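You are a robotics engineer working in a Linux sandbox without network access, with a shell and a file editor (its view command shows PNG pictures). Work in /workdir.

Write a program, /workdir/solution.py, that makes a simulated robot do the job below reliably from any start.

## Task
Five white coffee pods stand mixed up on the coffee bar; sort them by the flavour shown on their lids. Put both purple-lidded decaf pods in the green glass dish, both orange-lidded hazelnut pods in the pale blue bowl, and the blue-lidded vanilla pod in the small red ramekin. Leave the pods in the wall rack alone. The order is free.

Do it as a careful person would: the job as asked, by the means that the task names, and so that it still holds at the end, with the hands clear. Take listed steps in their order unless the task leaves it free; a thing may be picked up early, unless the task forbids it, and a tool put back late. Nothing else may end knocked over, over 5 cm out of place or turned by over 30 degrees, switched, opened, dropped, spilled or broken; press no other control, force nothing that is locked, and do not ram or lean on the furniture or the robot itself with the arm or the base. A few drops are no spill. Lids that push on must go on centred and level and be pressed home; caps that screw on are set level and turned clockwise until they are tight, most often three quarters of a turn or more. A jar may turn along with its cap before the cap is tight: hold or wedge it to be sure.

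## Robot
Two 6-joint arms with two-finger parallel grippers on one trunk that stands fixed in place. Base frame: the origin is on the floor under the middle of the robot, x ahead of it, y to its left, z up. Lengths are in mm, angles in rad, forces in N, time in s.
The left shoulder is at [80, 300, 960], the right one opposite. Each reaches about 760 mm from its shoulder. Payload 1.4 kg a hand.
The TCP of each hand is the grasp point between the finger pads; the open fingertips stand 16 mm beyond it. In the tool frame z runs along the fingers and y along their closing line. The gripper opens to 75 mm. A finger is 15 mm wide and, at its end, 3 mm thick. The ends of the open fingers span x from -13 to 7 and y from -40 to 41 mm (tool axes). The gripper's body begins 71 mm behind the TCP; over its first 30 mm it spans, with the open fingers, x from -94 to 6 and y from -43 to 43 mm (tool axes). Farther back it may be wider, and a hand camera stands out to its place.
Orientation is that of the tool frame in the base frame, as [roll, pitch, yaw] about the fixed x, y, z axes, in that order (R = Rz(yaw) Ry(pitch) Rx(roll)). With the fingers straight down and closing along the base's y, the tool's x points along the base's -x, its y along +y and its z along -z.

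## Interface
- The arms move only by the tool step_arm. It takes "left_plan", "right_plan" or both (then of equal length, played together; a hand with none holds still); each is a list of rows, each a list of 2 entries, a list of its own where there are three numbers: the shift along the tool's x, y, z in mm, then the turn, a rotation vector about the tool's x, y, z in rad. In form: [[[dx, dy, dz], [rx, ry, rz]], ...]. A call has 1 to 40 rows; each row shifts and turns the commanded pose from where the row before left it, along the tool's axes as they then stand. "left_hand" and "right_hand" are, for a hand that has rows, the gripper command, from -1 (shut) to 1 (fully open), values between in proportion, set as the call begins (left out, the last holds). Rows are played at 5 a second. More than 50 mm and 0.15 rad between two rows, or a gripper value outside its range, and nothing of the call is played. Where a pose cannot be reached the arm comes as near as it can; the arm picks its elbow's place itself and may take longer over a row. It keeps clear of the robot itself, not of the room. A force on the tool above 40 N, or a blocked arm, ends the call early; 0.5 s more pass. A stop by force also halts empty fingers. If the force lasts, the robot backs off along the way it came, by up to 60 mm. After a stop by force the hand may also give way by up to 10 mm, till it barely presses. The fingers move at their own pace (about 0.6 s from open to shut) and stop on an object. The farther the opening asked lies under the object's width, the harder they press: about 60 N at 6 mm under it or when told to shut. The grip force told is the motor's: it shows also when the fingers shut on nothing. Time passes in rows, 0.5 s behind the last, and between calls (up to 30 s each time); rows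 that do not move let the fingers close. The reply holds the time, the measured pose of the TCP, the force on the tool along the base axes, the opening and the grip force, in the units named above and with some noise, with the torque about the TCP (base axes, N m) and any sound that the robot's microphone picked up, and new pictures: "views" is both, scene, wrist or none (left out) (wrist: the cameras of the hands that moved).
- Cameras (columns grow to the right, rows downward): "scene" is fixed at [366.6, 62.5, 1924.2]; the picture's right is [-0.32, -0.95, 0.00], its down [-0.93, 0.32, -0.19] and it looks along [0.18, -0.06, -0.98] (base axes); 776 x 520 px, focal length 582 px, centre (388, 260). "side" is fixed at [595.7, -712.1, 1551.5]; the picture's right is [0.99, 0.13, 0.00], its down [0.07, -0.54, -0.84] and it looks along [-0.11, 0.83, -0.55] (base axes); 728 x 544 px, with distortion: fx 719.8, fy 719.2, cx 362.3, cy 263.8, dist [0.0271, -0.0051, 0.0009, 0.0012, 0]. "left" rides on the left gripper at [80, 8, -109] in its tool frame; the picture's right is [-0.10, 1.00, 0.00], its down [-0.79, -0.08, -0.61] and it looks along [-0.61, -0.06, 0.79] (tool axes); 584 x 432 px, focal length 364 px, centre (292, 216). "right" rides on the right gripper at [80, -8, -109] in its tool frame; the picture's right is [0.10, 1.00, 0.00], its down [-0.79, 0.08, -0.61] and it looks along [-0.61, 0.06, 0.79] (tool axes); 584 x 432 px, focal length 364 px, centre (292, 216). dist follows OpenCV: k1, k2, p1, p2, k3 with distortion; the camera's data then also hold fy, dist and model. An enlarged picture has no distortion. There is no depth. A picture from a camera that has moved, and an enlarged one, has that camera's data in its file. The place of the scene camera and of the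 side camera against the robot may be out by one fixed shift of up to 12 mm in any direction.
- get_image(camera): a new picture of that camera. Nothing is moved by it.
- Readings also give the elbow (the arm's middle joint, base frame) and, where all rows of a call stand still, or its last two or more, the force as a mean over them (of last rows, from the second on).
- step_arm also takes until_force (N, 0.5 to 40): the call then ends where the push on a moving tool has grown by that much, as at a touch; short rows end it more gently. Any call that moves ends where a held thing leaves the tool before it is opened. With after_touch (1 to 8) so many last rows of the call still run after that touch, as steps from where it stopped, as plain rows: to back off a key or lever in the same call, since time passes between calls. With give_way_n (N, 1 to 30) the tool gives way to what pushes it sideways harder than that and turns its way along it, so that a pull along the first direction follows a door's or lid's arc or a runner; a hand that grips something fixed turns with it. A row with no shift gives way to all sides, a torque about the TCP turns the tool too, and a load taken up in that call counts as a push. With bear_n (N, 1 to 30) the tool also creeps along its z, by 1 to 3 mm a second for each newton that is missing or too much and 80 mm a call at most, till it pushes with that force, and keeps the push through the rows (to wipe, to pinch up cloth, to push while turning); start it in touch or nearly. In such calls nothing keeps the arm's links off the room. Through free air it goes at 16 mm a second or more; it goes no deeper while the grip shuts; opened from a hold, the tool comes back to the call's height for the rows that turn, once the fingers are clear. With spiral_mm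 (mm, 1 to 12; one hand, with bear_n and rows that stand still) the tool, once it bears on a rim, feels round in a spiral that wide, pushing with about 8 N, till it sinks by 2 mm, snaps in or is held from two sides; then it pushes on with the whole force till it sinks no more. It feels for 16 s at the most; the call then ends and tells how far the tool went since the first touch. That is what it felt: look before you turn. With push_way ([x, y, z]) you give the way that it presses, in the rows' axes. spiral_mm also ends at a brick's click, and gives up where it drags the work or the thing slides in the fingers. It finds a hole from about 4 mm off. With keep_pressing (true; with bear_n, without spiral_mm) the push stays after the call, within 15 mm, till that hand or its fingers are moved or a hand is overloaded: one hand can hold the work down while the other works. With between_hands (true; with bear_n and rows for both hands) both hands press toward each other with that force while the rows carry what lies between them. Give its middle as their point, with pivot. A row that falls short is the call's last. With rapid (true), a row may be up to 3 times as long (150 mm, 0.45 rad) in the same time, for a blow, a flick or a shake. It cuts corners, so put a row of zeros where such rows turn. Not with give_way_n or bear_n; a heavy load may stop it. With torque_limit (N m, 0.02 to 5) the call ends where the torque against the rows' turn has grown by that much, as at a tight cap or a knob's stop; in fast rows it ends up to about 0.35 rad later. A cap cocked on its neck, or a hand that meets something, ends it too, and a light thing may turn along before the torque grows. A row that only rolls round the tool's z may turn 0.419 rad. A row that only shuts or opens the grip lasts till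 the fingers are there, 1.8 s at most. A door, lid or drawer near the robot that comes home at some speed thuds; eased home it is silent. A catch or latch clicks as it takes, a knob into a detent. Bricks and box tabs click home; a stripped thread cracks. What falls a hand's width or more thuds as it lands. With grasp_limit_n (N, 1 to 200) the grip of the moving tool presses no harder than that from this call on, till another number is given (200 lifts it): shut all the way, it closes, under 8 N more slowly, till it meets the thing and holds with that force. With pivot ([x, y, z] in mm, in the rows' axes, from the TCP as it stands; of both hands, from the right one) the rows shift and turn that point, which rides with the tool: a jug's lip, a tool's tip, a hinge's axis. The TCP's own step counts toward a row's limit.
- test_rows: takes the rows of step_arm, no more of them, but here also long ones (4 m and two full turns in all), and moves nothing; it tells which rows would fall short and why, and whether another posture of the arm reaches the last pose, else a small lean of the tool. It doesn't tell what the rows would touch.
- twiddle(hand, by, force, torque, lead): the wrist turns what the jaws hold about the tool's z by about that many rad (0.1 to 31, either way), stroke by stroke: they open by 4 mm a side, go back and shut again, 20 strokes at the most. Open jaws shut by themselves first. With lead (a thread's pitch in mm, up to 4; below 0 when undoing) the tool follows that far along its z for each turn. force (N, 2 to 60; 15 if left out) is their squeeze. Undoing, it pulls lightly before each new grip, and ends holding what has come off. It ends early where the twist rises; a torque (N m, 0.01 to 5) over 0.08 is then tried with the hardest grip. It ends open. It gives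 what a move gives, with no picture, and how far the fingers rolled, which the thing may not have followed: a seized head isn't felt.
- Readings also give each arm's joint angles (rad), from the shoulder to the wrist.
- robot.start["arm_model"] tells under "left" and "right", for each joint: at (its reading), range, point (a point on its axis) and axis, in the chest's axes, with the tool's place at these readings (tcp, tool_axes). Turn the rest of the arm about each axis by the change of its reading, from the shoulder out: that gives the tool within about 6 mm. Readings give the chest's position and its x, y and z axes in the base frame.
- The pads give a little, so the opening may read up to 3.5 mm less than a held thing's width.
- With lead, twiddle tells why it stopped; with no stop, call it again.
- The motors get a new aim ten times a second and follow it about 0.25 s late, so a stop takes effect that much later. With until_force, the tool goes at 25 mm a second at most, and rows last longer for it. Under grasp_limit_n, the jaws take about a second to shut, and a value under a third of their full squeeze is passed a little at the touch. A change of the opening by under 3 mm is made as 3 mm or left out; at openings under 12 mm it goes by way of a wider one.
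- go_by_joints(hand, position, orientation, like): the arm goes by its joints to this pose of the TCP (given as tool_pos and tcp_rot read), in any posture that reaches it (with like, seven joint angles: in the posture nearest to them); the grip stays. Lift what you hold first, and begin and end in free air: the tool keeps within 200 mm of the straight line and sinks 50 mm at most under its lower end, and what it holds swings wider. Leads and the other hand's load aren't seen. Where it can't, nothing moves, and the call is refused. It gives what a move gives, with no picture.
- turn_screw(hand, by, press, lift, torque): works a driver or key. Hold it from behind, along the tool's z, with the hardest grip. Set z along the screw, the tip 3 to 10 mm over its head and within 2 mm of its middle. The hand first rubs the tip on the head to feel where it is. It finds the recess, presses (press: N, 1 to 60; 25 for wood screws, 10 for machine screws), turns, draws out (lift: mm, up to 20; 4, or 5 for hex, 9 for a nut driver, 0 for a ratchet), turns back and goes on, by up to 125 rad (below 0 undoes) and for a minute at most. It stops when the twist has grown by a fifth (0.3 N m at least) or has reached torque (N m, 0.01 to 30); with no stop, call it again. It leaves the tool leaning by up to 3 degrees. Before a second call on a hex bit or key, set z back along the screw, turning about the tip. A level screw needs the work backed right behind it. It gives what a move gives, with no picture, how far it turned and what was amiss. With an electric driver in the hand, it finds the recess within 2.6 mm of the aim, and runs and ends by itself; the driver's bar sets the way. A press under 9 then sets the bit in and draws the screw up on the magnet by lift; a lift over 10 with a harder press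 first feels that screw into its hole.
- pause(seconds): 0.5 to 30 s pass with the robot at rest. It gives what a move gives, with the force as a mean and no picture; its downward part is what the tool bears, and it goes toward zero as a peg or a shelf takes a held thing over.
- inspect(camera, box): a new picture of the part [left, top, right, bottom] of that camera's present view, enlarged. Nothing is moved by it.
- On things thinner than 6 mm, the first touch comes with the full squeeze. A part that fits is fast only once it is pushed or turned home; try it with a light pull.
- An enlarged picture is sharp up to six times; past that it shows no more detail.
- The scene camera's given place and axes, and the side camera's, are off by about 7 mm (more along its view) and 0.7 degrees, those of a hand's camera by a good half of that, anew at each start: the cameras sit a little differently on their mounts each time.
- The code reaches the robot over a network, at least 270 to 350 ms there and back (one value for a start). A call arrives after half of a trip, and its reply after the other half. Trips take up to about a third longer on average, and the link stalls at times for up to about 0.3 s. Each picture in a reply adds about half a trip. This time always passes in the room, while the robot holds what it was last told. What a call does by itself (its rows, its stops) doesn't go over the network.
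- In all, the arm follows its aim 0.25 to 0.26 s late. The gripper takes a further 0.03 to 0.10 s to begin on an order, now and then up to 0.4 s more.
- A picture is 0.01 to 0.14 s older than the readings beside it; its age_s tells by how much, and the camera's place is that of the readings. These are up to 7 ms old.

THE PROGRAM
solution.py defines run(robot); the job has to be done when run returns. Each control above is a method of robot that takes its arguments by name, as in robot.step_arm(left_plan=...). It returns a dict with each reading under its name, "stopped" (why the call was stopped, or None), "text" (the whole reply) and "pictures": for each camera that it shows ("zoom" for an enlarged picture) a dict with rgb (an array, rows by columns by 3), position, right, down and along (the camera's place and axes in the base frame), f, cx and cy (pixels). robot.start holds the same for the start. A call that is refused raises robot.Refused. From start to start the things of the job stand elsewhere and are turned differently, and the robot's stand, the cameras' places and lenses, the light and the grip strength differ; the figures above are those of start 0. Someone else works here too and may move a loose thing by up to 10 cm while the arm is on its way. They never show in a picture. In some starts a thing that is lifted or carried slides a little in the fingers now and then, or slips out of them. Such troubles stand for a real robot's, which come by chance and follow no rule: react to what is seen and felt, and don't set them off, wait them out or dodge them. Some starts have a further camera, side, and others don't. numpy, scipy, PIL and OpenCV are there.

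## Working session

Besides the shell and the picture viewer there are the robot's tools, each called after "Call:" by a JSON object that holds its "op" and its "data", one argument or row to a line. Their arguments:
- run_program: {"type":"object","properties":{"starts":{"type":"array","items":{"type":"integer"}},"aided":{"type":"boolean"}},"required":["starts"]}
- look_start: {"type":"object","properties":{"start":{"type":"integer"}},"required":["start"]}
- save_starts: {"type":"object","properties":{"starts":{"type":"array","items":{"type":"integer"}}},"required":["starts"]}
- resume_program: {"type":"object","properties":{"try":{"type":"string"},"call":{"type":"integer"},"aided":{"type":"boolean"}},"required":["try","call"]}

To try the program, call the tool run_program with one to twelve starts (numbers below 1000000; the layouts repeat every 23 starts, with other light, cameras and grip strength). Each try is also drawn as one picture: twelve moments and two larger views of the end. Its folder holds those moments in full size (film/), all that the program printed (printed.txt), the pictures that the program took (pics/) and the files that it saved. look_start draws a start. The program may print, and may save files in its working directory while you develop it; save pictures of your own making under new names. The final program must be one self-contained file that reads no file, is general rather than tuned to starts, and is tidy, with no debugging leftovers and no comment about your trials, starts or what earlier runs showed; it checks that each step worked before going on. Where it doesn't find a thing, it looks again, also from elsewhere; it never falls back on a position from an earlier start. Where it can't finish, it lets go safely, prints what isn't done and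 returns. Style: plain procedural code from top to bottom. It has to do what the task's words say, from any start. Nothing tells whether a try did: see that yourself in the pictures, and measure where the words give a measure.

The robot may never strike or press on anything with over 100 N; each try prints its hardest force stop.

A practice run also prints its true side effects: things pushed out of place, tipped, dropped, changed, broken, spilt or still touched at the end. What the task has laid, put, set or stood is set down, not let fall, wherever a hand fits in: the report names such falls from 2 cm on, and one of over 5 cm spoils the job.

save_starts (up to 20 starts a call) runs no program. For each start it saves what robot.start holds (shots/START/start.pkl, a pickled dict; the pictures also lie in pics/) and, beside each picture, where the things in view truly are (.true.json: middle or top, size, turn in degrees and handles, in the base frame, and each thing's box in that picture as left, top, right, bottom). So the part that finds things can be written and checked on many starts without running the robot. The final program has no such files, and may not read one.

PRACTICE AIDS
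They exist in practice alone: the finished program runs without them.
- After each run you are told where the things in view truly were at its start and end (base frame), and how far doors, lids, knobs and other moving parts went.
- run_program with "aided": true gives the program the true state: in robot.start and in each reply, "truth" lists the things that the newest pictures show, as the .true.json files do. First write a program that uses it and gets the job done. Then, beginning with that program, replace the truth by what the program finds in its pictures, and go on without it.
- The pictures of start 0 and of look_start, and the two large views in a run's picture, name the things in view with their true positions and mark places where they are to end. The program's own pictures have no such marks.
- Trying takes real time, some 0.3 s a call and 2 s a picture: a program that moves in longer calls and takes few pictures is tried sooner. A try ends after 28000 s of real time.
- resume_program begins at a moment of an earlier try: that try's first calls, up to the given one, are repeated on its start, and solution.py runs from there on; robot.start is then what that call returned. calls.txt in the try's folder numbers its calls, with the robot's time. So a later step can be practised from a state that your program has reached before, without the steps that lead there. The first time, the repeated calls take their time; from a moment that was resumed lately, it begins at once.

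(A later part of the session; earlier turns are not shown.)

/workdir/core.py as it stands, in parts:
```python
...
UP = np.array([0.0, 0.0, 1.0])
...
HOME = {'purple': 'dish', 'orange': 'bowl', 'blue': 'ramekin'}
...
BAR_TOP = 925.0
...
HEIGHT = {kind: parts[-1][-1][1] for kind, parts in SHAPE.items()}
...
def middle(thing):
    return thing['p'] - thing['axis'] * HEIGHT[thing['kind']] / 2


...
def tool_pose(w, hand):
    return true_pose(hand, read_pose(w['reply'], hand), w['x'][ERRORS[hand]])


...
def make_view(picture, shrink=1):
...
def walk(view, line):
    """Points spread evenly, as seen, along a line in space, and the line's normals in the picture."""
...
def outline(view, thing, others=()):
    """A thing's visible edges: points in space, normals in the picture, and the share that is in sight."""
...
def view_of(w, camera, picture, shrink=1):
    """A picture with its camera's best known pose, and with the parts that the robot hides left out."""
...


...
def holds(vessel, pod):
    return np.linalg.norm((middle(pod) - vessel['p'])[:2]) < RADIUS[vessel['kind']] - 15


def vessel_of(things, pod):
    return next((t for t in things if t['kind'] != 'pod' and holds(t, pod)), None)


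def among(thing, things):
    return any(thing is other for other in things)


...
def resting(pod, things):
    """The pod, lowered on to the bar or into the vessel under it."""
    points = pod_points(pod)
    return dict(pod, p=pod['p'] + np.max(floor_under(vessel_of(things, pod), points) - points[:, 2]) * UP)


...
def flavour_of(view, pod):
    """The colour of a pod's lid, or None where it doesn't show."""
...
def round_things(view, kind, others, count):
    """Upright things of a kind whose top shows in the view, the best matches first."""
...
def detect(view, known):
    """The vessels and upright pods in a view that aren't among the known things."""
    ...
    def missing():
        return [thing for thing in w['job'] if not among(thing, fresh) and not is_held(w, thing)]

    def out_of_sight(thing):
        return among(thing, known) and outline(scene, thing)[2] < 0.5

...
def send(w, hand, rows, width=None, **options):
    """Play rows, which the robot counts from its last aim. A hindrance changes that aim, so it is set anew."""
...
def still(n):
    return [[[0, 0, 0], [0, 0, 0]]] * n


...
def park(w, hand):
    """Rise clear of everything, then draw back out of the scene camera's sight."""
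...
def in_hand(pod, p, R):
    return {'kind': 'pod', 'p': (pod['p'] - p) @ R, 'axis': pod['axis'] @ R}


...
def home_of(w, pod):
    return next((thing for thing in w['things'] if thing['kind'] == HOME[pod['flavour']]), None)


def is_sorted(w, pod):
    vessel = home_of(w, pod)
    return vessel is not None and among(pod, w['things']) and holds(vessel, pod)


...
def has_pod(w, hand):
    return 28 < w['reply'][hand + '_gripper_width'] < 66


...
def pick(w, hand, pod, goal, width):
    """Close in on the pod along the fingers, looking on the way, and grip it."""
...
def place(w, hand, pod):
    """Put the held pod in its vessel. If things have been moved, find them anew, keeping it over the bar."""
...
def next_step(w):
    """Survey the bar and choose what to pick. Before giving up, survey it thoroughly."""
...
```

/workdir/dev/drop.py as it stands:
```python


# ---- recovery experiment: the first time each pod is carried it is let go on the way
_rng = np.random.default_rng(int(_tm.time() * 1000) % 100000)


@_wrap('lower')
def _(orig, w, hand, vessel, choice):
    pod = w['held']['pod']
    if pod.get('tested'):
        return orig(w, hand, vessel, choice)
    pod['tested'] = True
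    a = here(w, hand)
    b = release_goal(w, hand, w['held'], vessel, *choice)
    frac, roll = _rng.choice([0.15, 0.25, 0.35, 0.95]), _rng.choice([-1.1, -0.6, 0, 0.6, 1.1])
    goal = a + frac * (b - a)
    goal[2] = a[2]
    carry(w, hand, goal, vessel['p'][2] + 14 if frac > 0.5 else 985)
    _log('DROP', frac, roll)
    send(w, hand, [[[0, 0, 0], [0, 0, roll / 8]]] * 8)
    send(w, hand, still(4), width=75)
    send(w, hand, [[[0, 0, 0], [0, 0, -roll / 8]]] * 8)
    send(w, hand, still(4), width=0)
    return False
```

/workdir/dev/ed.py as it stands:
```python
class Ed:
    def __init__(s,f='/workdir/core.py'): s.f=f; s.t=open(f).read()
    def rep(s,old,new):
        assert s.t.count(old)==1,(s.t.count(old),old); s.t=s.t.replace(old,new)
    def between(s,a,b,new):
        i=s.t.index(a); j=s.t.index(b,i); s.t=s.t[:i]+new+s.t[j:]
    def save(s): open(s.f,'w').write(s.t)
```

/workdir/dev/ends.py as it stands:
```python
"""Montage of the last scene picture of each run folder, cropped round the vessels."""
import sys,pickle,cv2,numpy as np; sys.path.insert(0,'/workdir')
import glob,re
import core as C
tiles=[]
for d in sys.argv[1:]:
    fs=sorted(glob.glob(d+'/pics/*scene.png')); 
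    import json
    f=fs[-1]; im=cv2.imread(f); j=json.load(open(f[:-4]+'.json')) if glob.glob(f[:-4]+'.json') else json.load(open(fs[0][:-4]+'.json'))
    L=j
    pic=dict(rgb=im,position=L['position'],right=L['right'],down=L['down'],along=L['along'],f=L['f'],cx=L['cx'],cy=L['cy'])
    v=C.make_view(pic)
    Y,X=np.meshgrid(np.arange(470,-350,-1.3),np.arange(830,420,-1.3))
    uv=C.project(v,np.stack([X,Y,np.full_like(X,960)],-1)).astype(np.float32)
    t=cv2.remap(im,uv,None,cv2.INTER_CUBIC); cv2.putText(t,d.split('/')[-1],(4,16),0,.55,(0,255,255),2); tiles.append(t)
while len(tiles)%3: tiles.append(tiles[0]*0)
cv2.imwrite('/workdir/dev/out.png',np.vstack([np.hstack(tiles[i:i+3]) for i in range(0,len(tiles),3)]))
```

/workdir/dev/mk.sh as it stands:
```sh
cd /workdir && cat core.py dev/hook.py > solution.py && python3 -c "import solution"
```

```bash
cd /workdir && cat > /tmp/e5.py <<'EOF'
import sys; sys.path.insert(0,'/workdir/dev')
from ed import Ed
e=Ed()
e.rep('''def loosen(w, thing, spread):''','''def hand_view(w, hand, shrink=1):
    """What the hand camera sees now: from the last reply or, if that has no picture, from a new one."""
    pictures = w['reply'].get('pictures') or {}
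    if hand not in pictures:
        pictures = w['robot'].get_image(camera=hand)['pictures']
    return view_of(w, hand, pictures[hand], shrink)


def loosen(w, thing, spread):''')
e.rep("view_of(w, hand, w['reply']['pictures'][hand], 2)","hand_view(w, hand, 2)")
assert e.t.count("view_of(w, hand, w['reply']['pictures'][hand])")==3
e.t=e.t.replace("view_of(w, hand, w['reply']['pictures'][hand])","hand_view(w, hand)")
e.rep('''    for camera, picture in w['reply']['pictures'].items():
        view = view_of(w, camera, picture)
        sightings = []
''','''    pictures = w['reply']['pictures']
    for camera in [camera for camera in ('scene', hand) if camera in pictures]:
        view = view_of(w, camera, pictures[camera])
        sightings = []
''')
e.rep('''    w['things'] = fresh + [thing for thing in missing() if thing.get('put') or out_of_sight(thing)]
''','''    w['seen'] = fresh
    w['things'] = fresh + [thing for thing in missing() if thing.get('put') or out_of_sight(thing)]
''')
e.rep("'held': None, 'things': [],","'held': None, 'things': [], 'seen': [],")
e.rep('''    if not has_pod(w, hand):
        return False
    held = in_hand(pod, *tool_pose(w, hand))''','''    if not has_pod(w, hand):
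        send(w, hand, still(6), width=width)
        return False
    held = in_hand(pod, *tool_pose(w, hand))''')
e.rep('''def set_down(w, hand):''','''def note_slip(w, hand):
    """The pod has slipped out of the fingers: it is sought from under the hand."""
    pod, w['held'] = w['held']['pod'], None
    pod.update(p=tool_pose(w, hand)[0], axis=UP)
    vessel = home_of(w, pod)
    pod.update(p=resting(pod, w['things'])['p'], put=vessel is not None and holds(vessel, pod))
    loosen(w, pod, [30, 30, 10])


def set_down(w, hand):''')
e.between('''        if pick(w, hand, pod, goal, width) and not place''','''        park(w, hand)
        step = next_step(w)''','''        if pick(w, hand, pod, goal, width) and not place(w, hand, pod):
            if has_pod(w, hand):
                set_down(w, hand)
            else:
                note_slip(w, hand)
''')
e.rep('''    left_over = [pod for pod in w['job'] if pod['kind'] == 'pod' and not is_sorted(w, pod)]
''','''    pods = [thing for thing in w['job'] if thing['kind'] == 'pod']
    left_over = [pod for pod in pods if not (among(pod, w['seen']) and is_sorted(w, pod))]
''')
e.rep("lid is not in the {HOME","lid is not seen in the {HOME")
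e.save()
EOF
python3 /tmp/e5.py && python3 -m pyflakes core.py 2>&1 | head; awk 'length>120 {print FILENAME": "FNR": "length}' core.py; python3 - <<'EOF'
import numpy as np,pickle
print(np.unique(np.zeros((0,2)),axis=0).shape, np.zeros((0,5)).max(1).shape)
for d in ('runs/014_start46','runs/016_start50'):
    L=pickle.load(open(d+'/log.pkl','rb')); print({(n,k.get('views'),tuple(r['pictures']) if 'pictures' in r else None) for n,k,r in L})
EOF
sed -n '/^def pick/,$p' core.py
```

```text
python3.13: No module named pyflakes
(0, 2) (0,)
{('step_arm', 'both', ('scene', 'right')), ('start', None, ('scene', 'right', 'left', 'side')), ('step_arm', 'none', ()), ('step_arm', 'both', ('scene', 'left')), ('step_arm', 'wrist', ('left',)), ('step_arm', 'wrist', ('right',)), ('step_arm', None, ()), ('get_image', None, ('scene',))}
{('step_arm', 'both', ('scene', 'right')), ('start', None, ('scene', 'right', 'left', 'side')), ('step_arm', 'none', ()), ('step_arm', 'both', ('scene', 'left')), ('step_arm', 'wrist', ('left',)), ('step_arm', 'wrist', ('right',)), ('step_arm', None, ()), ('get_image', None, ('scene',))}
def pick(w, hand, pod, goal, width):
    """Close in on the pod along the fingers, looking on the way, and grip it."""
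    def before(distance):
        return backed_off(grasp_goal(pod, *goal[3:]), distance)

    target = vessel_of(w['things'], pod) or pod
    above = raised(w, hand, before(85), hand_balls(hand, OPEN), SAFE_HEIGHT)
    if not move(w, hand, [above, before(85)], views='both', width=width):
        return False
    if target is pod and not is_landmark(w['things'], pod):
        study(w, hand, pod)
        _, goal, width = plan_pick(w, hand, pod, goal[4])
        if goal is None or not move(w, hand, [before(85)], step=18, views='both', width=width):
            return False
    if not look(w, hand, target):
        return False
    if not move(w, hand, [before(38)], step=12, views='wrist') or not look(w, hand, target):
        return False
    if not move(w, hand, [before(38), before(4)], step=8, views='wrist') or not look(w, hand, target):
        return False
    if settle(w, hand, before(0), 2) > 6:
        return False
    send(w, hand, still(6), width=0, grasp_limit_n=GRIP_FORCE)
    if not has_pod(w, hand):
        send(w, hand, still(6), width=width)
        return False
    held = in_hand(pod, *tool_pose(w, hand))
    held['p'][1] -= middle(held)[1]
    w['held'] = dict(held, hand=hand, pod=pod, tilt=goal[4])
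    w['things'] = [thing for thing in w['things'] if thing is not pod]
    pod['put'] = False
    return True


def carry(w, hand, goal, least, views='none'):
    """Take the held pod over the goal, with its foot at least that high and clear of everything on the way."""
    load = pod_balls(w['held'])
    balls = np.vstack([hand_balls(hand, 2 * RADIUS['pod']), load])
    for height in np.arange(least, max(least, SAFE_HEIGHT) + 60, 6):
        ends = [raised(w, hand, end, load, height) for end in (here(w, hand), goal)]
        if clearance(np.linspace(*ends, 30), balls, w['things']) > 14:
            break
    return move(w, hand, ends, step=18, views=views) and has_pod(w, hand)


def place(w, hand, pod):
    """Put the held pod in its vessel. If things have been moved, find them anew, keeping it over the bar."""
    held, origin = w['held'], here(w, hand)
    lifted = raised(w, hand, origin, pod_balls(held), pod['p'][2] + 14)
    move(w, hand, [lifted], step=10, views='wrist')
    if not has_pod(w, hand):
        return False
    feel_for_pod(w, hand)
    for room, aside in ((0, 0), (4, 130), (9, 0), (14, 130)):
        vessel = home_of(w, pod)
        choice = vessel and plan_place(w, hand, pod, held, held['tilt'], room)[1]
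        if choice and lower(w, hand, vessel, choice):
            return True
        if not has_pod(w, hand) or not carry(w, hand, shifted(origin, [0, aside, 0]), SAFE_HEIGHT):
            return False
        survey(w)
    return False


def lower(w, hand, vessel, choice):
    """Come at the vessel from in front, lower the pod into it, looking on the way, and let go."""
    held, (spot, heading, tilt, gap) = w['held'], choice

    def release(rise=0):
        goal = release_goal(w, hand, held, vessel, spot, heading, tilt, gap + rise)
        return here(w, hand) if goal is None else goal

    over_rim = vessel['p'][2] + 14
    in_front_of = np.r_[release()[:3] - (RADIUS[vessel['kind']] + 20) * level(heading), heading, tilt]
    if not carry(w, hand, in_front_of, over_rim, 'both') or not look(w, hand, vessel):
        return False
    feel_for_pod(w, hand)
    rise = max(12, over_rim - floor_under(vessel, np.array([vessel['p'] + spot]))[0] - gap)
    if not carry(w, hand, release(rise), over_rim, 'both') or not look(w, hand, vessel):
        return False
    feel_for_pod(w, hand)
    if not move(w, hand, [release(rise), release(12)], step=8) or not has_pod(w, hand):
        return False
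    if here(w, hand)[2] > release(12)[2] + 18 or settle(w, hand, release(), 3, 2) > 13 or not has_pod(w, hand):
        return False
    pod = held['pod']
    open_hand(w, hand)
    pod['put'] = holds(vessel, pod)
    return True


def open_hand(w, hand):
    """Open just enough to free the pod, and note where it is."""
    held, (p, R) = w['held'], tool_pose(w, hand)
    send(w, hand, still(4), width=w['reply'][hand + '_gripper_width'] + 11)
    held['pod'].update(p=p + R @ held['p'], axis=R @ held['axis'])
    loosen(w, held['pod'], [10, 10, 10])
    w['things'].append(held['pod'])
    w['held'] = None


def note_slip(w, hand):
    """The pod has slipped out of the fingers: it is sought from under the hand."""
    pod, w['held'] = w['held']['pod'], None
    pod.update(p=tool_pose(w, hand)[0], axis=UP)
    vessel = home_of(w, pod)
    pod.update(p=resting(pod, w['things'])['p'], put=vessel is not None and holds(vessel, pod))
    loosen(w, pod, [30, 30, 10])


def set_down(w, hand):
    """Stand the held pod on the bar, as near as there is room to where it was picked."""
    held = w['held']
    balls = np.vstack([hand_balls(hand, OPEN), pod_balls(held, -8)])
    options = []
    for aside in (0, 40, -40, 80, -80, 120, -120):
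        spot = middle(held['pod']) + [0, aside, 0]
        goal = release_goal(w, hand, held, None, spot, bearing(hand, spot), held['tilt'], 1)
        if goal is not None:
            options.append((abs(aside) / 40 + crowding(clearance([goal], balls, w['things'])), goal))
    if options:
        goal = min(options, key=lambda option: option[0])[1]
        if carry(w, hand, goal, SAFE_HEIGHT) and move(w, hand, [shifted(goal, 12 * UP)], step=8):
            settle(w, hand, goal, 3, 2)
    open_hand(w, hand)


# ---------------------------------------------------------------- the job

def new_world(robot):
    reply = robot.start
    scene = make_view(reply['pictures']['scene'])
    w = {'robot': robot, 'reply': reply, 'held': None, 'things': [], 'seen': [],
         'x': np.zeros(STATE_SIZE), 'P': np.eye(STATE_SIZE),
         'aim': {hand: read_pose(reply, hand) for hand in HANDS},
         'calibrated': {hand: False for hand in HANDS}, 'doubt': {hand: 1 for hand in HANDS},
         'mount': {'scene': (scene['p'], scene['R']), **{hand: camera_mount(reply, hand) for hand in HANDS}}}
    w['job'] = [{'kind': kind} for kind in INSIDE]
    w['job'] += [{'kind': 'pod', 'flavour': flavour, 'tried': [], 'put': False} for flavour in FLAVOURS]
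    for i, thing in enumerate(w['job']):
        thing.update(p=np.zeros(3), axis=UP, slot=36 + 3 * i + np.arange(3))
    for hand in HANDS:
        # The joints may be degrees off while the fingertips, as they now stand, are only millimetres off.
        p, R = w['aim'][hand]
        links = np.eye(15)
        links[6:9, :6] = np.array([p - forward(hand, inverse(hand, p, R) + 1e-3 * e)[0] for e in np.eye(6)]).T / 1e-3
        spread = np.r_[np.array([0.8, 1, 1, 3.5, 2.5, 2.5]) * DEG, 6, 6, 6, LOCAL_SPREAD]
        w['P'][np.ix_(ERRORS[hand], ERRORS[hand])] = links * spread ** 2 @ links.T
    w['P'][ERRORS['scene'], ERRORS['scene']] = np.square([9, 9, 10] + [0.6 * DEG] * 3)
    return w


def next_step(w):
    """Survey the bar and choose what to pick. Before giving up, survey it thoroughly."""
    for thorough in (False, True):
        survey(w, thorough)
        step = plan(w, [pod for pod in w['things'] if pod['kind'] == 'pod' and len(pod['tried']) < MOST_TRIES
                        and home_of(w, pod) and not is_sorted(w, pod)])
        if step is not None:
            return step
    return None


def run(robot):
    w = new_world(robot)
    for hand in HANDS:
        move(w, hand, [shifted(here(w, hand), [-25, 0, 95])])
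        park(w, hand)
    survey(w)
    for hand in HANDS:
        for heading in (-20, -30, -8):
            if not w['calibrated'][hand]:
                look_over_bar(w, hand, heading * DEG)
        park(w, hand)

    step = next_step(w)
    while step is not None:
        hand, pod, goal, width = step
        pod['tried'].append(goal)
        if pick(w, hand, pod, goal, width) and not place(w, hand, pod):
            if has_pod(w, hand):
                set_down(w, hand)
            else:
                note_slip(w, hand)
        park(w, hand)
        step = next_step(w)

    pods = [thing for thing in w['job'] if thing['kind'] == 'pod']
    left_over = [pod for pod in pods if not (among(pod, w['seen']) and is_sorted(w, pod))]
    for pod in left_over:
        print(f"Not done: a pod with a {pod['flavour']} lid is not seen in the {HOME[pod['flavour']]}.")
    if not left_over:
        print('All five pods are sorted.')
```

```bash
cd /workdir && sh dev/mk.sh && cat dev/drop.py >> solution.py && python3 -c "import solution"
```

```text
(no output)
```

Call:
{"op": "run_program", "data": {
  "starts": [2,9,13],
  "aided": true
}}

```text
start 2: the program ran to its end; ended at 416 s after 145 calls; force stops 0; side effects: pod was dropped, not set down; coffee pod was let fall 6 cm into its place; coffee pod was let fall 4 cm into its place; picture: runs/017_start2/film.png
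truly, at the start (base frame, mm): coffee pod middle [460.0, 41.0, 947.0], turned -5.0 degrees; candy dish middle [610.0, -165.0, 958.0], turned -90.0 degrees; coffee pod middle [479.0, -157.0, 947.0], turned -44.0 degrees; coffee pod middle [634.0, 138.0, 947.0], turned -116.0 degrees; cereal bowl middle [638.0, 315.0, 950.0], turned -72.0 degrees; coffee pod middle [479.0, 298.0, 947.0], turned -172.0 degrees; coffee pod middle [524.0, 161.0, 947.0], turned 162.0 degrees; ramekin middle [665.0, -4.0, 948.0], turned 64.0 degrees; creamer cup middle [603.0, -319.0, 945.0], turned -90.0 degrees; creamer cup middle [609.0, -359.0, 945.0], turned -50.0 degrees; creamer cup middle [614.0, -397.0, 945.0], turned -10.0 degrees; sachet basket middle [640.0, -350.0, 1040.0], turned -82.0 degrees; sweetener pack middle [642.0, -350.0, 998.0], turned -82.0 degrees; tall mug middle [564.0, -520.0, 1024.0], turned -94.0 degrees; sweetener pack middle [659.0, -350.0, 1002.0], turned -82.0 degrees; sweetener pack middle [675.0, -350.0, 1006.0], turned -82.0 degrees
truly, at the end (base frame, mm): coffee pod middle [594.0, -165.0, 953.0], turned -60.0 degrees; candy dish middle [610.0, -165.0, 958.0], turned -90.0 degrees; coffee pod middle [639.0, -163.0, 961.0], turned -49.0 degrees; coffee pod middle [642.0, 338.0, 960.0], turned -132.0 degrees; cereal bowl middle [637.0, 314.0, 950.0], turned -73.0 degrees; coffee pod middle [616.0, 296.0, 959.0], turned -142.0 degrees; coffee pod middle [659.0, -1.0, 951.0], turned -5.0 degrees; ramekin middle [665.0, -3.0, 948.0], turned 65.0 degrees; brew key middle [504.0, -503.0, 1159.0], slid to -0.0 (shut 0.0, open 2.0); tall mug middle [564.0, -520.0, 1024.0], turned -94.0 degrees; cup size dial middle [511.0, -633.0, 955.0], turned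 to 0.0 degrees (shut 0.0, open 120.0); brewer lid middle [568.0, -540.0, 1228.0], turned to -0.0 degrees (shut 0.0, open 88.0); creamer cup middle [609.0, -359.0, 945.0], turned -50.0 degrees; creamer cup middle [614.0, -397.0, 945.0], turned -10.0 degrees; creamer cup middle [603.0, -319.0, 945.0], turned -90.0 degrees; sweetener pack middle [642.0, -350.0, 998.0], turned -82.0 degrees
truly, parts that move: brew key slides from 0 (shut) to 2 (open) mm: -0 at the start, -0 to -0 on the way, -0 at the end; cup size dial turns from 0 (shut) to 120 (open) degrees: 0 at the start, 0 to 0 on the way, 0 at the end; brewer lid turns from 0 (shut) to 88 (open) degrees: -0 at the start, -0 to -0 on the way, -0 at the end
place failed at call 22
place failed at call 40
place failed at call 55
place failed at call 71
place failed at call 87
All five pods are sorted.

start 9: the program ran to its end; ended at 686 s after 210 calls; force stops 0; side effects: pod on the floor; picture: runs/017_start9/film.png
truly, at the start (base frame, mm): coffee pod middle [606.0, -46.0, 947.0], turned -3.0 degrees; candy dish middle [660.0, -165.0, 958.0], turned -90.0 degrees; coffee pod middle [510.0, 43.0, 947.0], turned -4.0 degrees; coffee pod middle [546.0, 192.0, 947.0], turned -19.0 degrees; cereal bowl middle [735.0, 242.0, 950.0], turned -150.0 degrees; coffee pod middle [528.0, 315.0, 947.0], turned 30.0 degrees; coffee pod middle [589.0, 31.0, 947.0], turned 131.0 degrees; ramekin middle [715.0, 49.0, 948.0], turned 179.0 degrees; creamer cup middle [653.0, -319.0, 945.0], turned -90.0 degrees; creamer cup middle [659.0, -359.0, 945.0], turned -50.0 degrees; creamer cup middle [664.0, -397.0, 945.0], turned -10.0 degrees; sachet basket middle [690.0, -350.0, 1040.0], turned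 -82.0 degrees; sweetener pack middle [692.0, -350.0, 998.0], turned -82.0 degrees; sweetener pack middle [709.0, -350.0, 1002.0], turned -82.0 degrees; tall mug middle [614.0, -520.0, 1024.0], turned -94.0 degrees; sweetener pack middle [725.0, -350.0, 1006.0], turned -82.0 degrees
truly, at the end (base frame, mm): coffee pod middle [706.0, 241.0, 959.0], turned -18.0 degrees; candy dish middle [660.0, -165.0, 958.0], turned -90.0 degrees; coffee pod middle [673.0, -158.0, 954.0], turned 12.0 degrees; coffee pod middle [753.0, 242.0, 960.0], turned -48.0 degrees; cereal bowl middle [735.0, 242.0, 950.0], turned -150.0 degrees; coffee pod middle [181.0, 596.0, 21.0], turned -5.0 degrees; coffee pod middle [710.0, 50.0, 951.0], turned -103.0 degrees; ramekin middle [715.0, 50.0, 948.0], turned 179.0 degrees; brew key middle [554.0, -503.0, 1159.0], slid to -0.0 (shut 0.0, open 2.0); tall mug middle [614.0, -520.0, 1024.0], turned -94.0 degrees; cup size dial middle [561.0, -633.0, 955.0], turned to 0.0 degrees (shut 0.0, open 120.0); brewer lid middle [618.0, -540.0, 1228.0], turned to -0.0 degrees (shut 0.0, open 88.0); creamer cup middle [659.0, -359.0, 945.0], turned -50.0 degrees; creamer cup middle [664.0, -397.0, 945.0], turned -10.0 degrees; creamer cup middle [653.0, -319.0, 945.0], turned -90.0 degrees
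truly, parts that move: brew key slides from 0 (shut) to 2 (open) mm: -0 at the start, -0 to -0 on the way, -0 at the end; cup size dial turns from 0 (shut) to 120 (open) degrees: 0 at the start, 0 to 0 on the way, 0 at the end; brewer lid turns from 0 (shut) to 88 (open) degrees: -0 at the start, -0 to -0 on the way, -0 at the end
place failed at call 22
place failed at call 36
place failed at call 59
place failed at call 106
place failed at call 152
Not done: a pod with a purple lid is not seen in the dish.

start 13: the program ran to its end; ended at 480 s after 161 calls; force stops 0; side effects: none; picture: runs/017_start13/film.png
truly, at the start (base frame, mm): coffee pod middle [587.0, -90.0, 947.0], turned -83.0 degrees; candy dish middle [610.0, -215.0, 958.0], turned -90.0 degrees; coffee pod middle [463.0, -98.0, 947.0], turned -168.0 degrees; coffee pod middle [507.0, 176.0, 947.0], turned 124.0 degrees; cereal bowl middle [652.0, 226.0, 950.0], turned 100.0 degrees; coffee pod middle [465.0, 275.0, 947.0], turned 148.0 degrees; coffee pod middle [560.0, -14.0, 947.0], turned -6.0 degrees; ramekin middle [678.0, 5.0, 948.0], turned 81.0 degrees; sachet basket middle [640.0, -400.0, 1040.0], turned -82.0 degrees; sweetener pack middle [642.0, -400.0, 998.0], turned -82.0 degrees; sweetener pack middle [659.0, -400.0, 1002.0], turned -82.0 degrees; sweetener pack middle [675.0, -400.0, 1006.0], turned -82.0 degrees; mug cupboard right door middle [470.0, 335.0, 492.0], turned to 0.0 degrees (shut 0.0, open 105.0); left coffee cupboard door middle [470.0, -190.0, 492.0], turned to 0.0 degrees (shut 0.0, open 105.0)
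truly, at the end (base frame, mm): coffee pod middle [588.0, -224.0, 953.0], turned -143.0 degrees; candy dish middle [609.0, -215.0, 958.0], turned -88.0 degrees; coffee pod middle [626.0, -209.0, 954.0], turned 116.0 degrees; coffee pod middle [624.0, 222.0, 961.0], turned 131.0 degrees; cereal bowl middle [652.0, 226.0, 950.0], turned 100.0 degrees; coffee pod middle [664.0, 228.0, 960.0], turned -93.0 degrees; coffee pod middle [668.0, 18.0, 952.0], turned -90.0 degrees; ramekin middle [678.0, 5.0, 948.0], turned 81.0 degrees; brew key middle [504.0, -553.0, 1159.0], slid to -0.0 (shut 0.0, open 2.0); tall mug middle [564.0, -570.0, 1024.0], turned -94.0 degrees; brewer lid middle [568.0, -590.0, 1228.0], turned to -0.0 degrees (shut 0.0, open 88.0); cup size dial middle [511.0, -683.0, 955.0], turned to 0.0 degrees (shut 0.0, open 120.0); sweetener pack middle [642.0, -400.0, 998.0], turned -82.0 degrees; sachet basket middle [640.0, -400.0, 1040.0], turned -82.0 degrees; sweetener pack middle [659.0, -400.0, 1002.0], turned -82.0 degrees; sweetener pack middle [675.0, -400.0, 1006.0], turned -82.0 degrees
truly, parts that move: mug cupboard right door turns from 0 (shut) to 105 (open) degrees: 0 at the start, 0 to 0 on the way, 0 at the end; left coffee cupboard door turns from 0 (shut) to 105 (open) degrees: 0 at the start, 0 to 0 on the way, 0 at the end; brewer lid turns from 0 (shut) to 88 (open) degrees: -0 at the start, -0 to -0 on the way, -0 at the end; brew key slides from 0 (shut) to 2 (open) mm: -0 at the start, -0 to -0 on the way, -0 at the end; cup size dial turns from 0 (shut) to 120 (open) degrees: 0 at the start, 0 to 0 on the way, 0 at the end
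place failed at call 22
place failed at call 37
place failed at call 52
place failed at call 67
place failed at call 117
Not done: a pod with a orange lid is not seen in the bowl.
```

```bash
cd /workdir && python3 dev/rep.py runs/017_start9 runs/017_start13 | cut -c1-170; grep -n "DROP" runs/017_start9/log.txt; python3 dev/ends.py runs/017* >/dev/null
```

```text
runs/017_start9 ob ob 
   r purp4(37 48) c0.6/g1 place!#22 
   l oran6(2 54) c5.3/g5 place!#36 ob ob ob ob S7#47 
   l oran5(-12 54) c5.5/g1 place!#59 ob ob ob ob S7#70 
   l oran5(-9 54) c5.1/g5 rel tilt 68.2 lag 8. ob ob ob ob S7#94 
   l blue7(-73 60) c13.6/g10 place!#106 ob ob ob ob S7#117 blue7@81 
   r purp4(-18 54) c0.6/g1 rel tilt 54.1 lag -0.4 ob ob ob ob S7#140 blue7@81 
   r purp3(24 48) c8.0/g1 place!#152 ob ob ob ob S7#163 blue7@81 purp3@82 
   l blue7(-43 48) c36.0/g5 rel tilt 64.7 lag 8.2 oran6@82 blue7@106 
   l oran6(-19 54) c9.4/g1 rel tilt 49.4 lag 5.5 oran6@76 blue7@106 
   end ob ob ob ob S7#210 oran6@76 
   end
runs/017_start13 ob ob 
   r purp4(25 42) c0.6/g1 place!#22 
   l oran6(-4 48) c0.6/g1 place!#37 oran6@178 
   l oran5(-15 42) c0.8/g1 place!#52 oran6@178 
   r purp3(9 42) c0.6/g1 place!#67 purp3@82 oran6@178 
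   l oran6(2 42) c0.7/g1 rel tilt 45.3 lag 4.7 purp3@83 oran6@179 
   l oran5(-14 42) c4.7/g1 rel tilt 44.1 lag 3.8 purp3@83 oran6@179 
   r blue7(29 48) c9.9/g5 place!#117 purp3@82 oran6@179 
   r purp4(-9 36) c0.6/g1 rel tilt 36.1 lag -0.7 purp3@82 oran6@179 
   r purp3(-31 42) c26.5/g5 rel tilt 34.6 lag -2. purp3@85 oran6@179 
   end ob ob ob ob purp3@85 oran6@179 
   end
52:DROP 0.35 1.1
88:DROP 0.25 -1.1
140:DROP 0.25 1.1
253:DROP 0.25 -1.1
365:DROP 0.35 1.1
```

View /workdir/dev/out.png

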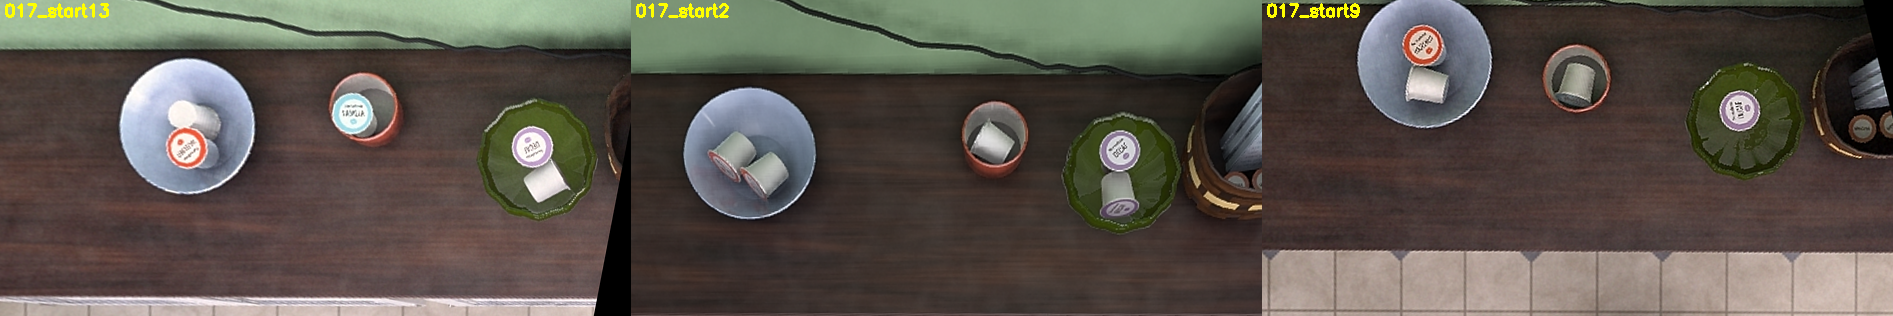

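```bash
cd /workdir && grep -A9 "^SURVEY" runs/017_start9/log.txt | grep -E "SURVEY|purp3|oran6|blue7|PLAN" | tail -26 | cut -c1-120; grep -n "PLAN.*blue7" runs/017_start9/log.txt | tail -1; awk '/#16[4-9] /,/#172 /' runs/017_start9/log.txt | grep -v "^      " | cut -c1-150 | head -14
```

```text
SURVEY 7
      purp3 [612.4 -43.4 969. ] lean 0  err[ 4.4  4.6 -0. ]
      blue7 [548.3 130.9 950.2] lean 81  err[5.  3.  0.9]
PLAN 13.0s ('right', 'purp4', array([572.7,  -6.6, 965.1]), array([-18.6,  54. ]))
SURVEY 7
      purp3 [612.2 -44.1 968.9] lean 0  err[ 4.2  3.9 -0.1]
      blue7 [548.3 130.5 950.2] lean 81  err[5.  2.6 0.8]
PLAN 1.3s ('right', 'purp3', array([607.5, -46.2, 965.5]), array([24.9, 48. ]))
SURVEY 7
      blue7 [548.3 130.6 950.2] lean 81  err[5.  2.7 0.8]
      purp3 [606.5 -28.3 950.2] lean 82  err[4.4 2.5 1.1]
PLAN 10.5s ('left', 'blue7', array([558.8, 116.7, 950.8]), array([-43.1,  48. ]))
SURVEY 8
      purp3 [ 697.3   54.4 1011.5] lean 1 ramekin err[-12.9   4.9  38.5]
      oran6 [606.5 -28.6 950.2] lean 82  err[4.5 2.2 1.2]
      blue7 [691.2  61.6 975.6] lean 106 ramekin err[ 1.4  5.  30.5]
PLAN 17.0s ('left', 'oran6', array([596.9, -48.2, 950.7]), array([-19.,  54.]))
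SURVEY 8
      purp3 [ 700.1   34.8 1011.6] lean 1 ramekin err[ -9.9 -15.5  38.6]
      oran6 [715.2 266.3 965.8] lean 76 bowl err[5.2 4.3 1.3]
      blue7 [691.2  61.6 975.6] lean 106 ramekin err[ 1.4  5.  30.5]
PLAN 0.4s None
SURVEY 7
      blue7 [ 701.9   53.7 1010.6] lean 7 ramekin err[-10.5   2.4  37.7]
      oran6 [715.2 266.3 965.7] lean 76 bowl err[5.1 4.4 1.3]
PLAN 0.0s None
398:PLAN 10.5s ('left', 'blue7', array([558.8, 116.7, 950.8]), array([-43.1,  48. ]))
  #164 t539 l n19 [ 513.6  162.3 1012.5] [-42.8  48.2] lag [0.9 2.4 4.8] w 75.0 gf 0.1 F [-0.4, -0.4, 2.3]   
study None tool moved [0. 0. 0.] | pod m0.53 s1.00 d15, pod m0.49 s1.00 d4, pod m0.42 s1.00 d6, pod m0.36 s1.00 d3, pod m0.97 s1.00 d4, pod m0.99 s1.0
   axis [-62.2  76.8  15.3] -> [-62.5  76.9  13.5] err[4.8 1.6 0.6]
  #165 t543 l n4 [ 523.4  168.7 1010.4] [-54.9  48. ] lag [0.1 0.5 2.9] w 75.0 gf 0.0 F [-4.6, -0.3, -1.0]   
look True tool moved [-0.7 -0.9 -0.3] | S:rame0 m0.97 s1.00 d3, S:bowl1 m1.00 s1.00 d1, S:dish2 m0.91 s1.00 d6, rame0 m0.96 s0.87 d2, bowl1 m0.95 s0.1
   target blue7 [547.8 130.8 949. ] err[ 4.5  2.9 -0. ]
  #166 t546 l n5 [540.4 144.4 977. ] [-55.5  47.9] lag [-2.5  3.7  1.6] w 75.0 gf 0.1 F [-4.4, 1.0, -1.2]   
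look True tool moved [ 0.8  2.1 -0.5] | rame0 m0.89 s0.75 d3, dish2 m0.83 s0.48 d4, blue7 m0.91 s1.00 d3
   target blue7 [547.9 130.6 948.9] err[ 4.6  2.6 -0. ]
  #167 t548 l n8 [555.1 123.1 955.2] [-55.5  48. ] lag [-2.3  3.3  2.6] w 75.0 gf 0.0 F [-4.6, 0.9, -0.5]   
look True tool moved [ 0.3  0.8 -0.3] | rame0 m0.93 s0.65 d1, dish2 m0.93 s0.35 d4, blue7 m0.88 s1.00 d1
   target blue7 [548.  130.4 948.9] err[ 4.7  2.5 -0.1]
  #168 t550 l n2 [556.6 121.  951.6] [-55.5  47.9] lag [-2.6  3.8  1.7] w 75.0 gf 0.1 F [-5.8, 1.1, -1.7]   
  #169 t551 l n2 [559.2 118.2 951.2] [-55.5  48.1] lag [-2.1  4.1  2.6] w 75.0 gf 0.0 F [-4.1, 2.1, -0.5]   
```

```bash
cd /workdir && cat > /tmp/e6.py <<'EOF'
import sys; sys.path.insert(0,'/workdir/dev')
from ed import Ed
e=Ed()
e.rep('''    pods = [dict(pod, flavour=flavour_of(view, pod)) for pod in round_things(view, 'pod', known + found, 14)]
''','''    pods = [dict(pod, flavour=flavour_of(view, pod)) for pod in round_things(view, 'pod', known + found, 14)
            if can_stand(pod, known + found)]
''')
e.rep('''def floor_under(vessel, points):''','''def can_stand(pod, things):
    """Whether an upright pod could be there: not up on a vessel's wall."""
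    return resting(pod, things)['p'][2] < BAR_TOP + HEIGHT['pod'] + 32


def floor_under(vessel, points):''')
e.save()
EOF
python3 /tmp/e6.py; cat > dev/t_last.py <<'EOF'
import sys,pickle; sys.path.insert(0,'.')
import numpy as np, core as C
bad=0;n=0;hi=[]
for d in sys.argv[1:]:
    L=pickle.load(open(d+'/log.pkl','rb'))
    pics=[r['pictures']['scene'] for n_,k,r in L if n_=='get_image' and 'scene' in r['pictures']]
    F=C.detect(C.make_view(pics[-1]),[])
    P=[f for f in F if f['kind']=='pod' and C.vessel_of(F,f)]
    hi+=[C.resting(p,F)['p'][2] for p in P]
    ok=sorted(p['flavour'] for p in P if C.vessel_of(F,p)['kind']==C.HOME[p['flavour']])==sorted(C.FLAVOURS)
    if not ok or len(P)!=5: print(d,[(p['flavour'],C.vessel_of(F,p)['kind']) for p in P])
    n+=ok
print(n,len(sys.argv)-1,np.percentile(hi,[50,90,100]))
EOF
(python3 dev/t_last.py runs/011* runs/014* runs/017_start9 > /tmp/a.txt 2>&1 &  python3 dev/t_last.py runs/013* runs/015* runs/016* > /tmp/b.txt 2>&1; wait); cat /tmp/a.txt /tmp/b.txt
python3 - <<'EOF'
import ast,re
src=open('/workdir/core.py').read(); t=ast.parse(src)
names=[n.id for n in ast.walk(t) if isinstance(n,ast.Name) and isinstance(n.ctx,ast.Load)]
for n in t.body:
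    if isinstance(n,ast.FunctionDef):
        if n.name not in names and n.name!='run': print('unused fn',n.name)
    if isinstance(n,ast.Assign):
        for x in ast.walk(n.targets[0]):
            if isinstance(x,ast.Name) and x.id not in names: print('unused const',x.id)
for f in ast.walk(t):
    if isinstance(f,ast.FunctionDef):
        used={n.id for n in ast.walk(f) if isinstance(n,ast.Name) and isinstance(n.ctx,ast.Load)}
        for a in f.args.args:
            if a.arg not in used: print('unused arg',f.name,a.arg)
        for n in ast.walk(f):
            if isinstance(n,ast.Name) and isinstance(n.ctx,ast.Store) and n.id not in used and n.id!='_': print('unused var',f.name,n.id)
print([l for l in src.split('\n') if re.search(r'truth|debug|trial|open\(|pickle|start \d',l)], max(map(len,src.split('\n'))))
EOF
```

```text
runs/017_start9 [('orange', 'bowl'), ('purple', 'dish')]
16 17 [ 980.4229309   996.99113698 1000.42789282]
runs/013_start19 [('blue', 'ramekin'), ('purple', 'dish'), ('purple', 'dish')]
runs/013_start20 [('orange', 'bowl'), ('blue', 'ramekin'), ('purple', 'dish'), ('orange', 'bowl')]
18 20 [ 980.83553159  996.03131281 1000.45834974]
unused var locate share
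['    """The goal, tilted further till the wrist and the elbow, as read and in truth, are off their ends; or None."""'] 119
```

```bash
cd /workdir && cat > dev/t_last2.py <<'EOF'
import sys,pickle; sys.path.insert(0,'.')
import numpy as np, core as C
C.can_stand=lambda *a: True
R={}
for d in sys.argv[1:]:
    L=pickle.load(open(d+'/log.pkl','rb'))
    pics=[r['pictures']['scene'] for n_,k,r in L if n_=='get_image' and 'scene' in r['pictures']]
    F=C.detect(C.make_view(pics[-1]),[])
    for p in F:
        v=C.vessel_of(F,p) if p['kind']=='pod' else None
        if v:
            row=(np.linalg.norm((C.middle(p)-v['p'])[:2]),C.resting(p,F)['p'][2],p['match'])
            R.setdefault(v['kind'],[]).append(row)
            if row[1]>999 or C.HOME[p['flavour']]!=v['kind']: print(d,p['flavour'],v['kind'],np.round(row,2))
for k,v in R.items(): print(k,np.percentile(v,[0,50,90,100],axis=0).round(2).T.tolist())
EOF
(python3 dev/t_last2.py runs/011* runs/014* runs/017_start9 > /tmp/a.txt 2>&1 &  python3 dev/t_last2.py runs/013* runs/015* runs/016* > /tmp/b.txt 2>&1; wait); cat /tmp/a.txt /tmp/b.txt
```

```text
runs/014_start47 orange ramekin [2.22600e+01 1.01416e+03 5.70000e-01]
runs/014_start48 orange bowl [2.10200e+01 1.00043e+03 1.00000e+00]
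runs/014_start48 orange bowl [2.4640e+01 9.9983e+02 9.5000e-01]
ramekin [[2.12, 5.63, 16.29, 22.26], [973.16, 977.75, 981.08, 1014.16], [0.57, 1.0, 1.0, 1.0]]
bowl [[18.4, 24.36, 26.14, 26.54], [984.34, 995.37, 998.02, 1000.43], [0.89, 0.98, 1.0, 1.0]]
dish [[15.69, 22.97, 24.42, 26.1], [973.35, 978.83, 980.66, 982.57], [0.75, 0.94, 1.0, 1.0]]
runs/013_start1234 orange bowl [2.27700e+01 1.00008e+03 1.00000e+00]
runs/013_start1234 orange bowl [2.6140e+01 9.9959e+02 9.5000e-01]
runs/013_start19 orange bowl [2.55100e+01 1.00133e+03 9.70000e-01]
runs/013_start19 orange bowl [2.20200e+01 1.00215e+03 9.60000e-01]
runs/013_start6 orange bowl [2.14200e+01 1.00046e+03 1.00000e+00]
runs/013_start6 orange bowl [2.2640e+01 9.9972e+02 9.5000e-01]
runs/016_start51 orange ramekin [2.52100e+01 1.01721e+03 6.40000e-01]
bowl [[19.34, 24.42, 26.46, 30.32], [979.37, 993.71, 999.76, 1002.15], [0.84, 0.97, 1.0, 1.0]]
dish [[14.6, 22.3, 24.5, 26.17], [974.27, 978.23, 982.42, 983.32], [0.76, 0.94, 1.0, 1.0]]
ramekin [[1.7, 7.08, 11.96, 25.21], [970.41, 977.82, 982.22, 1017.21], [0.64, 1.0, 1.0, 1.0]]
```

```bash
cd /workdir && cat > /tmp/e7.py <<'EOF'
import sys; sys.path.insert(0,'/workdir/dev')
from ed import Ed
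e=Ed()
e.rep('''    """Whether an upright pod could be there: not up on a vessel's wall."""
    return resting(pod, things)['p'][2] < BAR_TOP + HEIGHT['pod'] + 32
''','''    """Whether an upright pod could be there: on the bar or down in a vessel, not up on its wall."""
    vessel = vessel_of(things, pod)
    return vessel is None or resting(pod, things)['p'][2] - HEIGHT['pod'] < vessel['p'][2] - 15
''')
e.rep('''    points, normals, share = outline(view, thing, others)
    if len(points) < 16:
        return dict(thing, match=0.0, share=0.0)
    scale''','''    points, normals, _ = outline(view, thing, others)
    if len(points) < 16:
        return dict(thing, match=0.0, share=0.0)
    scale''')
e.rep("as read and in truth, are off their ends","as read and as they are, are off their ends")
e.rep('"""The goal, tilted further till the wrist and the elbow, as read and as they are, are off their ends; or None."""','"""The goal, tilted further till the wrist and the elbow are off the ends of their ranges; or None."""')
e.save()
EOF
python3 /tmp/e7.py; (python3 dev/t_last.py runs/011* runs/014* runs/017_start9 > /tmp/a.txt 2>&1 &  python3 dev/t_last.py runs/013* runs/015* runs/016* > /tmp/b.txt 2>&1; wait); cat /tmp/a.txt /tmp/b.txt; cp core.py solution.py && python3 -c "import solution" && md5sum solution.py && cp core.py dev/core_018.py
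```

```text
runs/017_start9 [('orange', 'bowl'), ('purple', 'dish')]
16 17 [ 980.4229309   996.99113698 1000.42789282]
runs/013_start20 [('orange', 'bowl'), ('blue', 'ramekin'), ('purple', 'dish'), ('orange', 'bowl')]
19 20 [ 981.06694129  996.35111361 1002.14661624]
619e1a5a7f57643ad60e449c25c91993  solution.py
```

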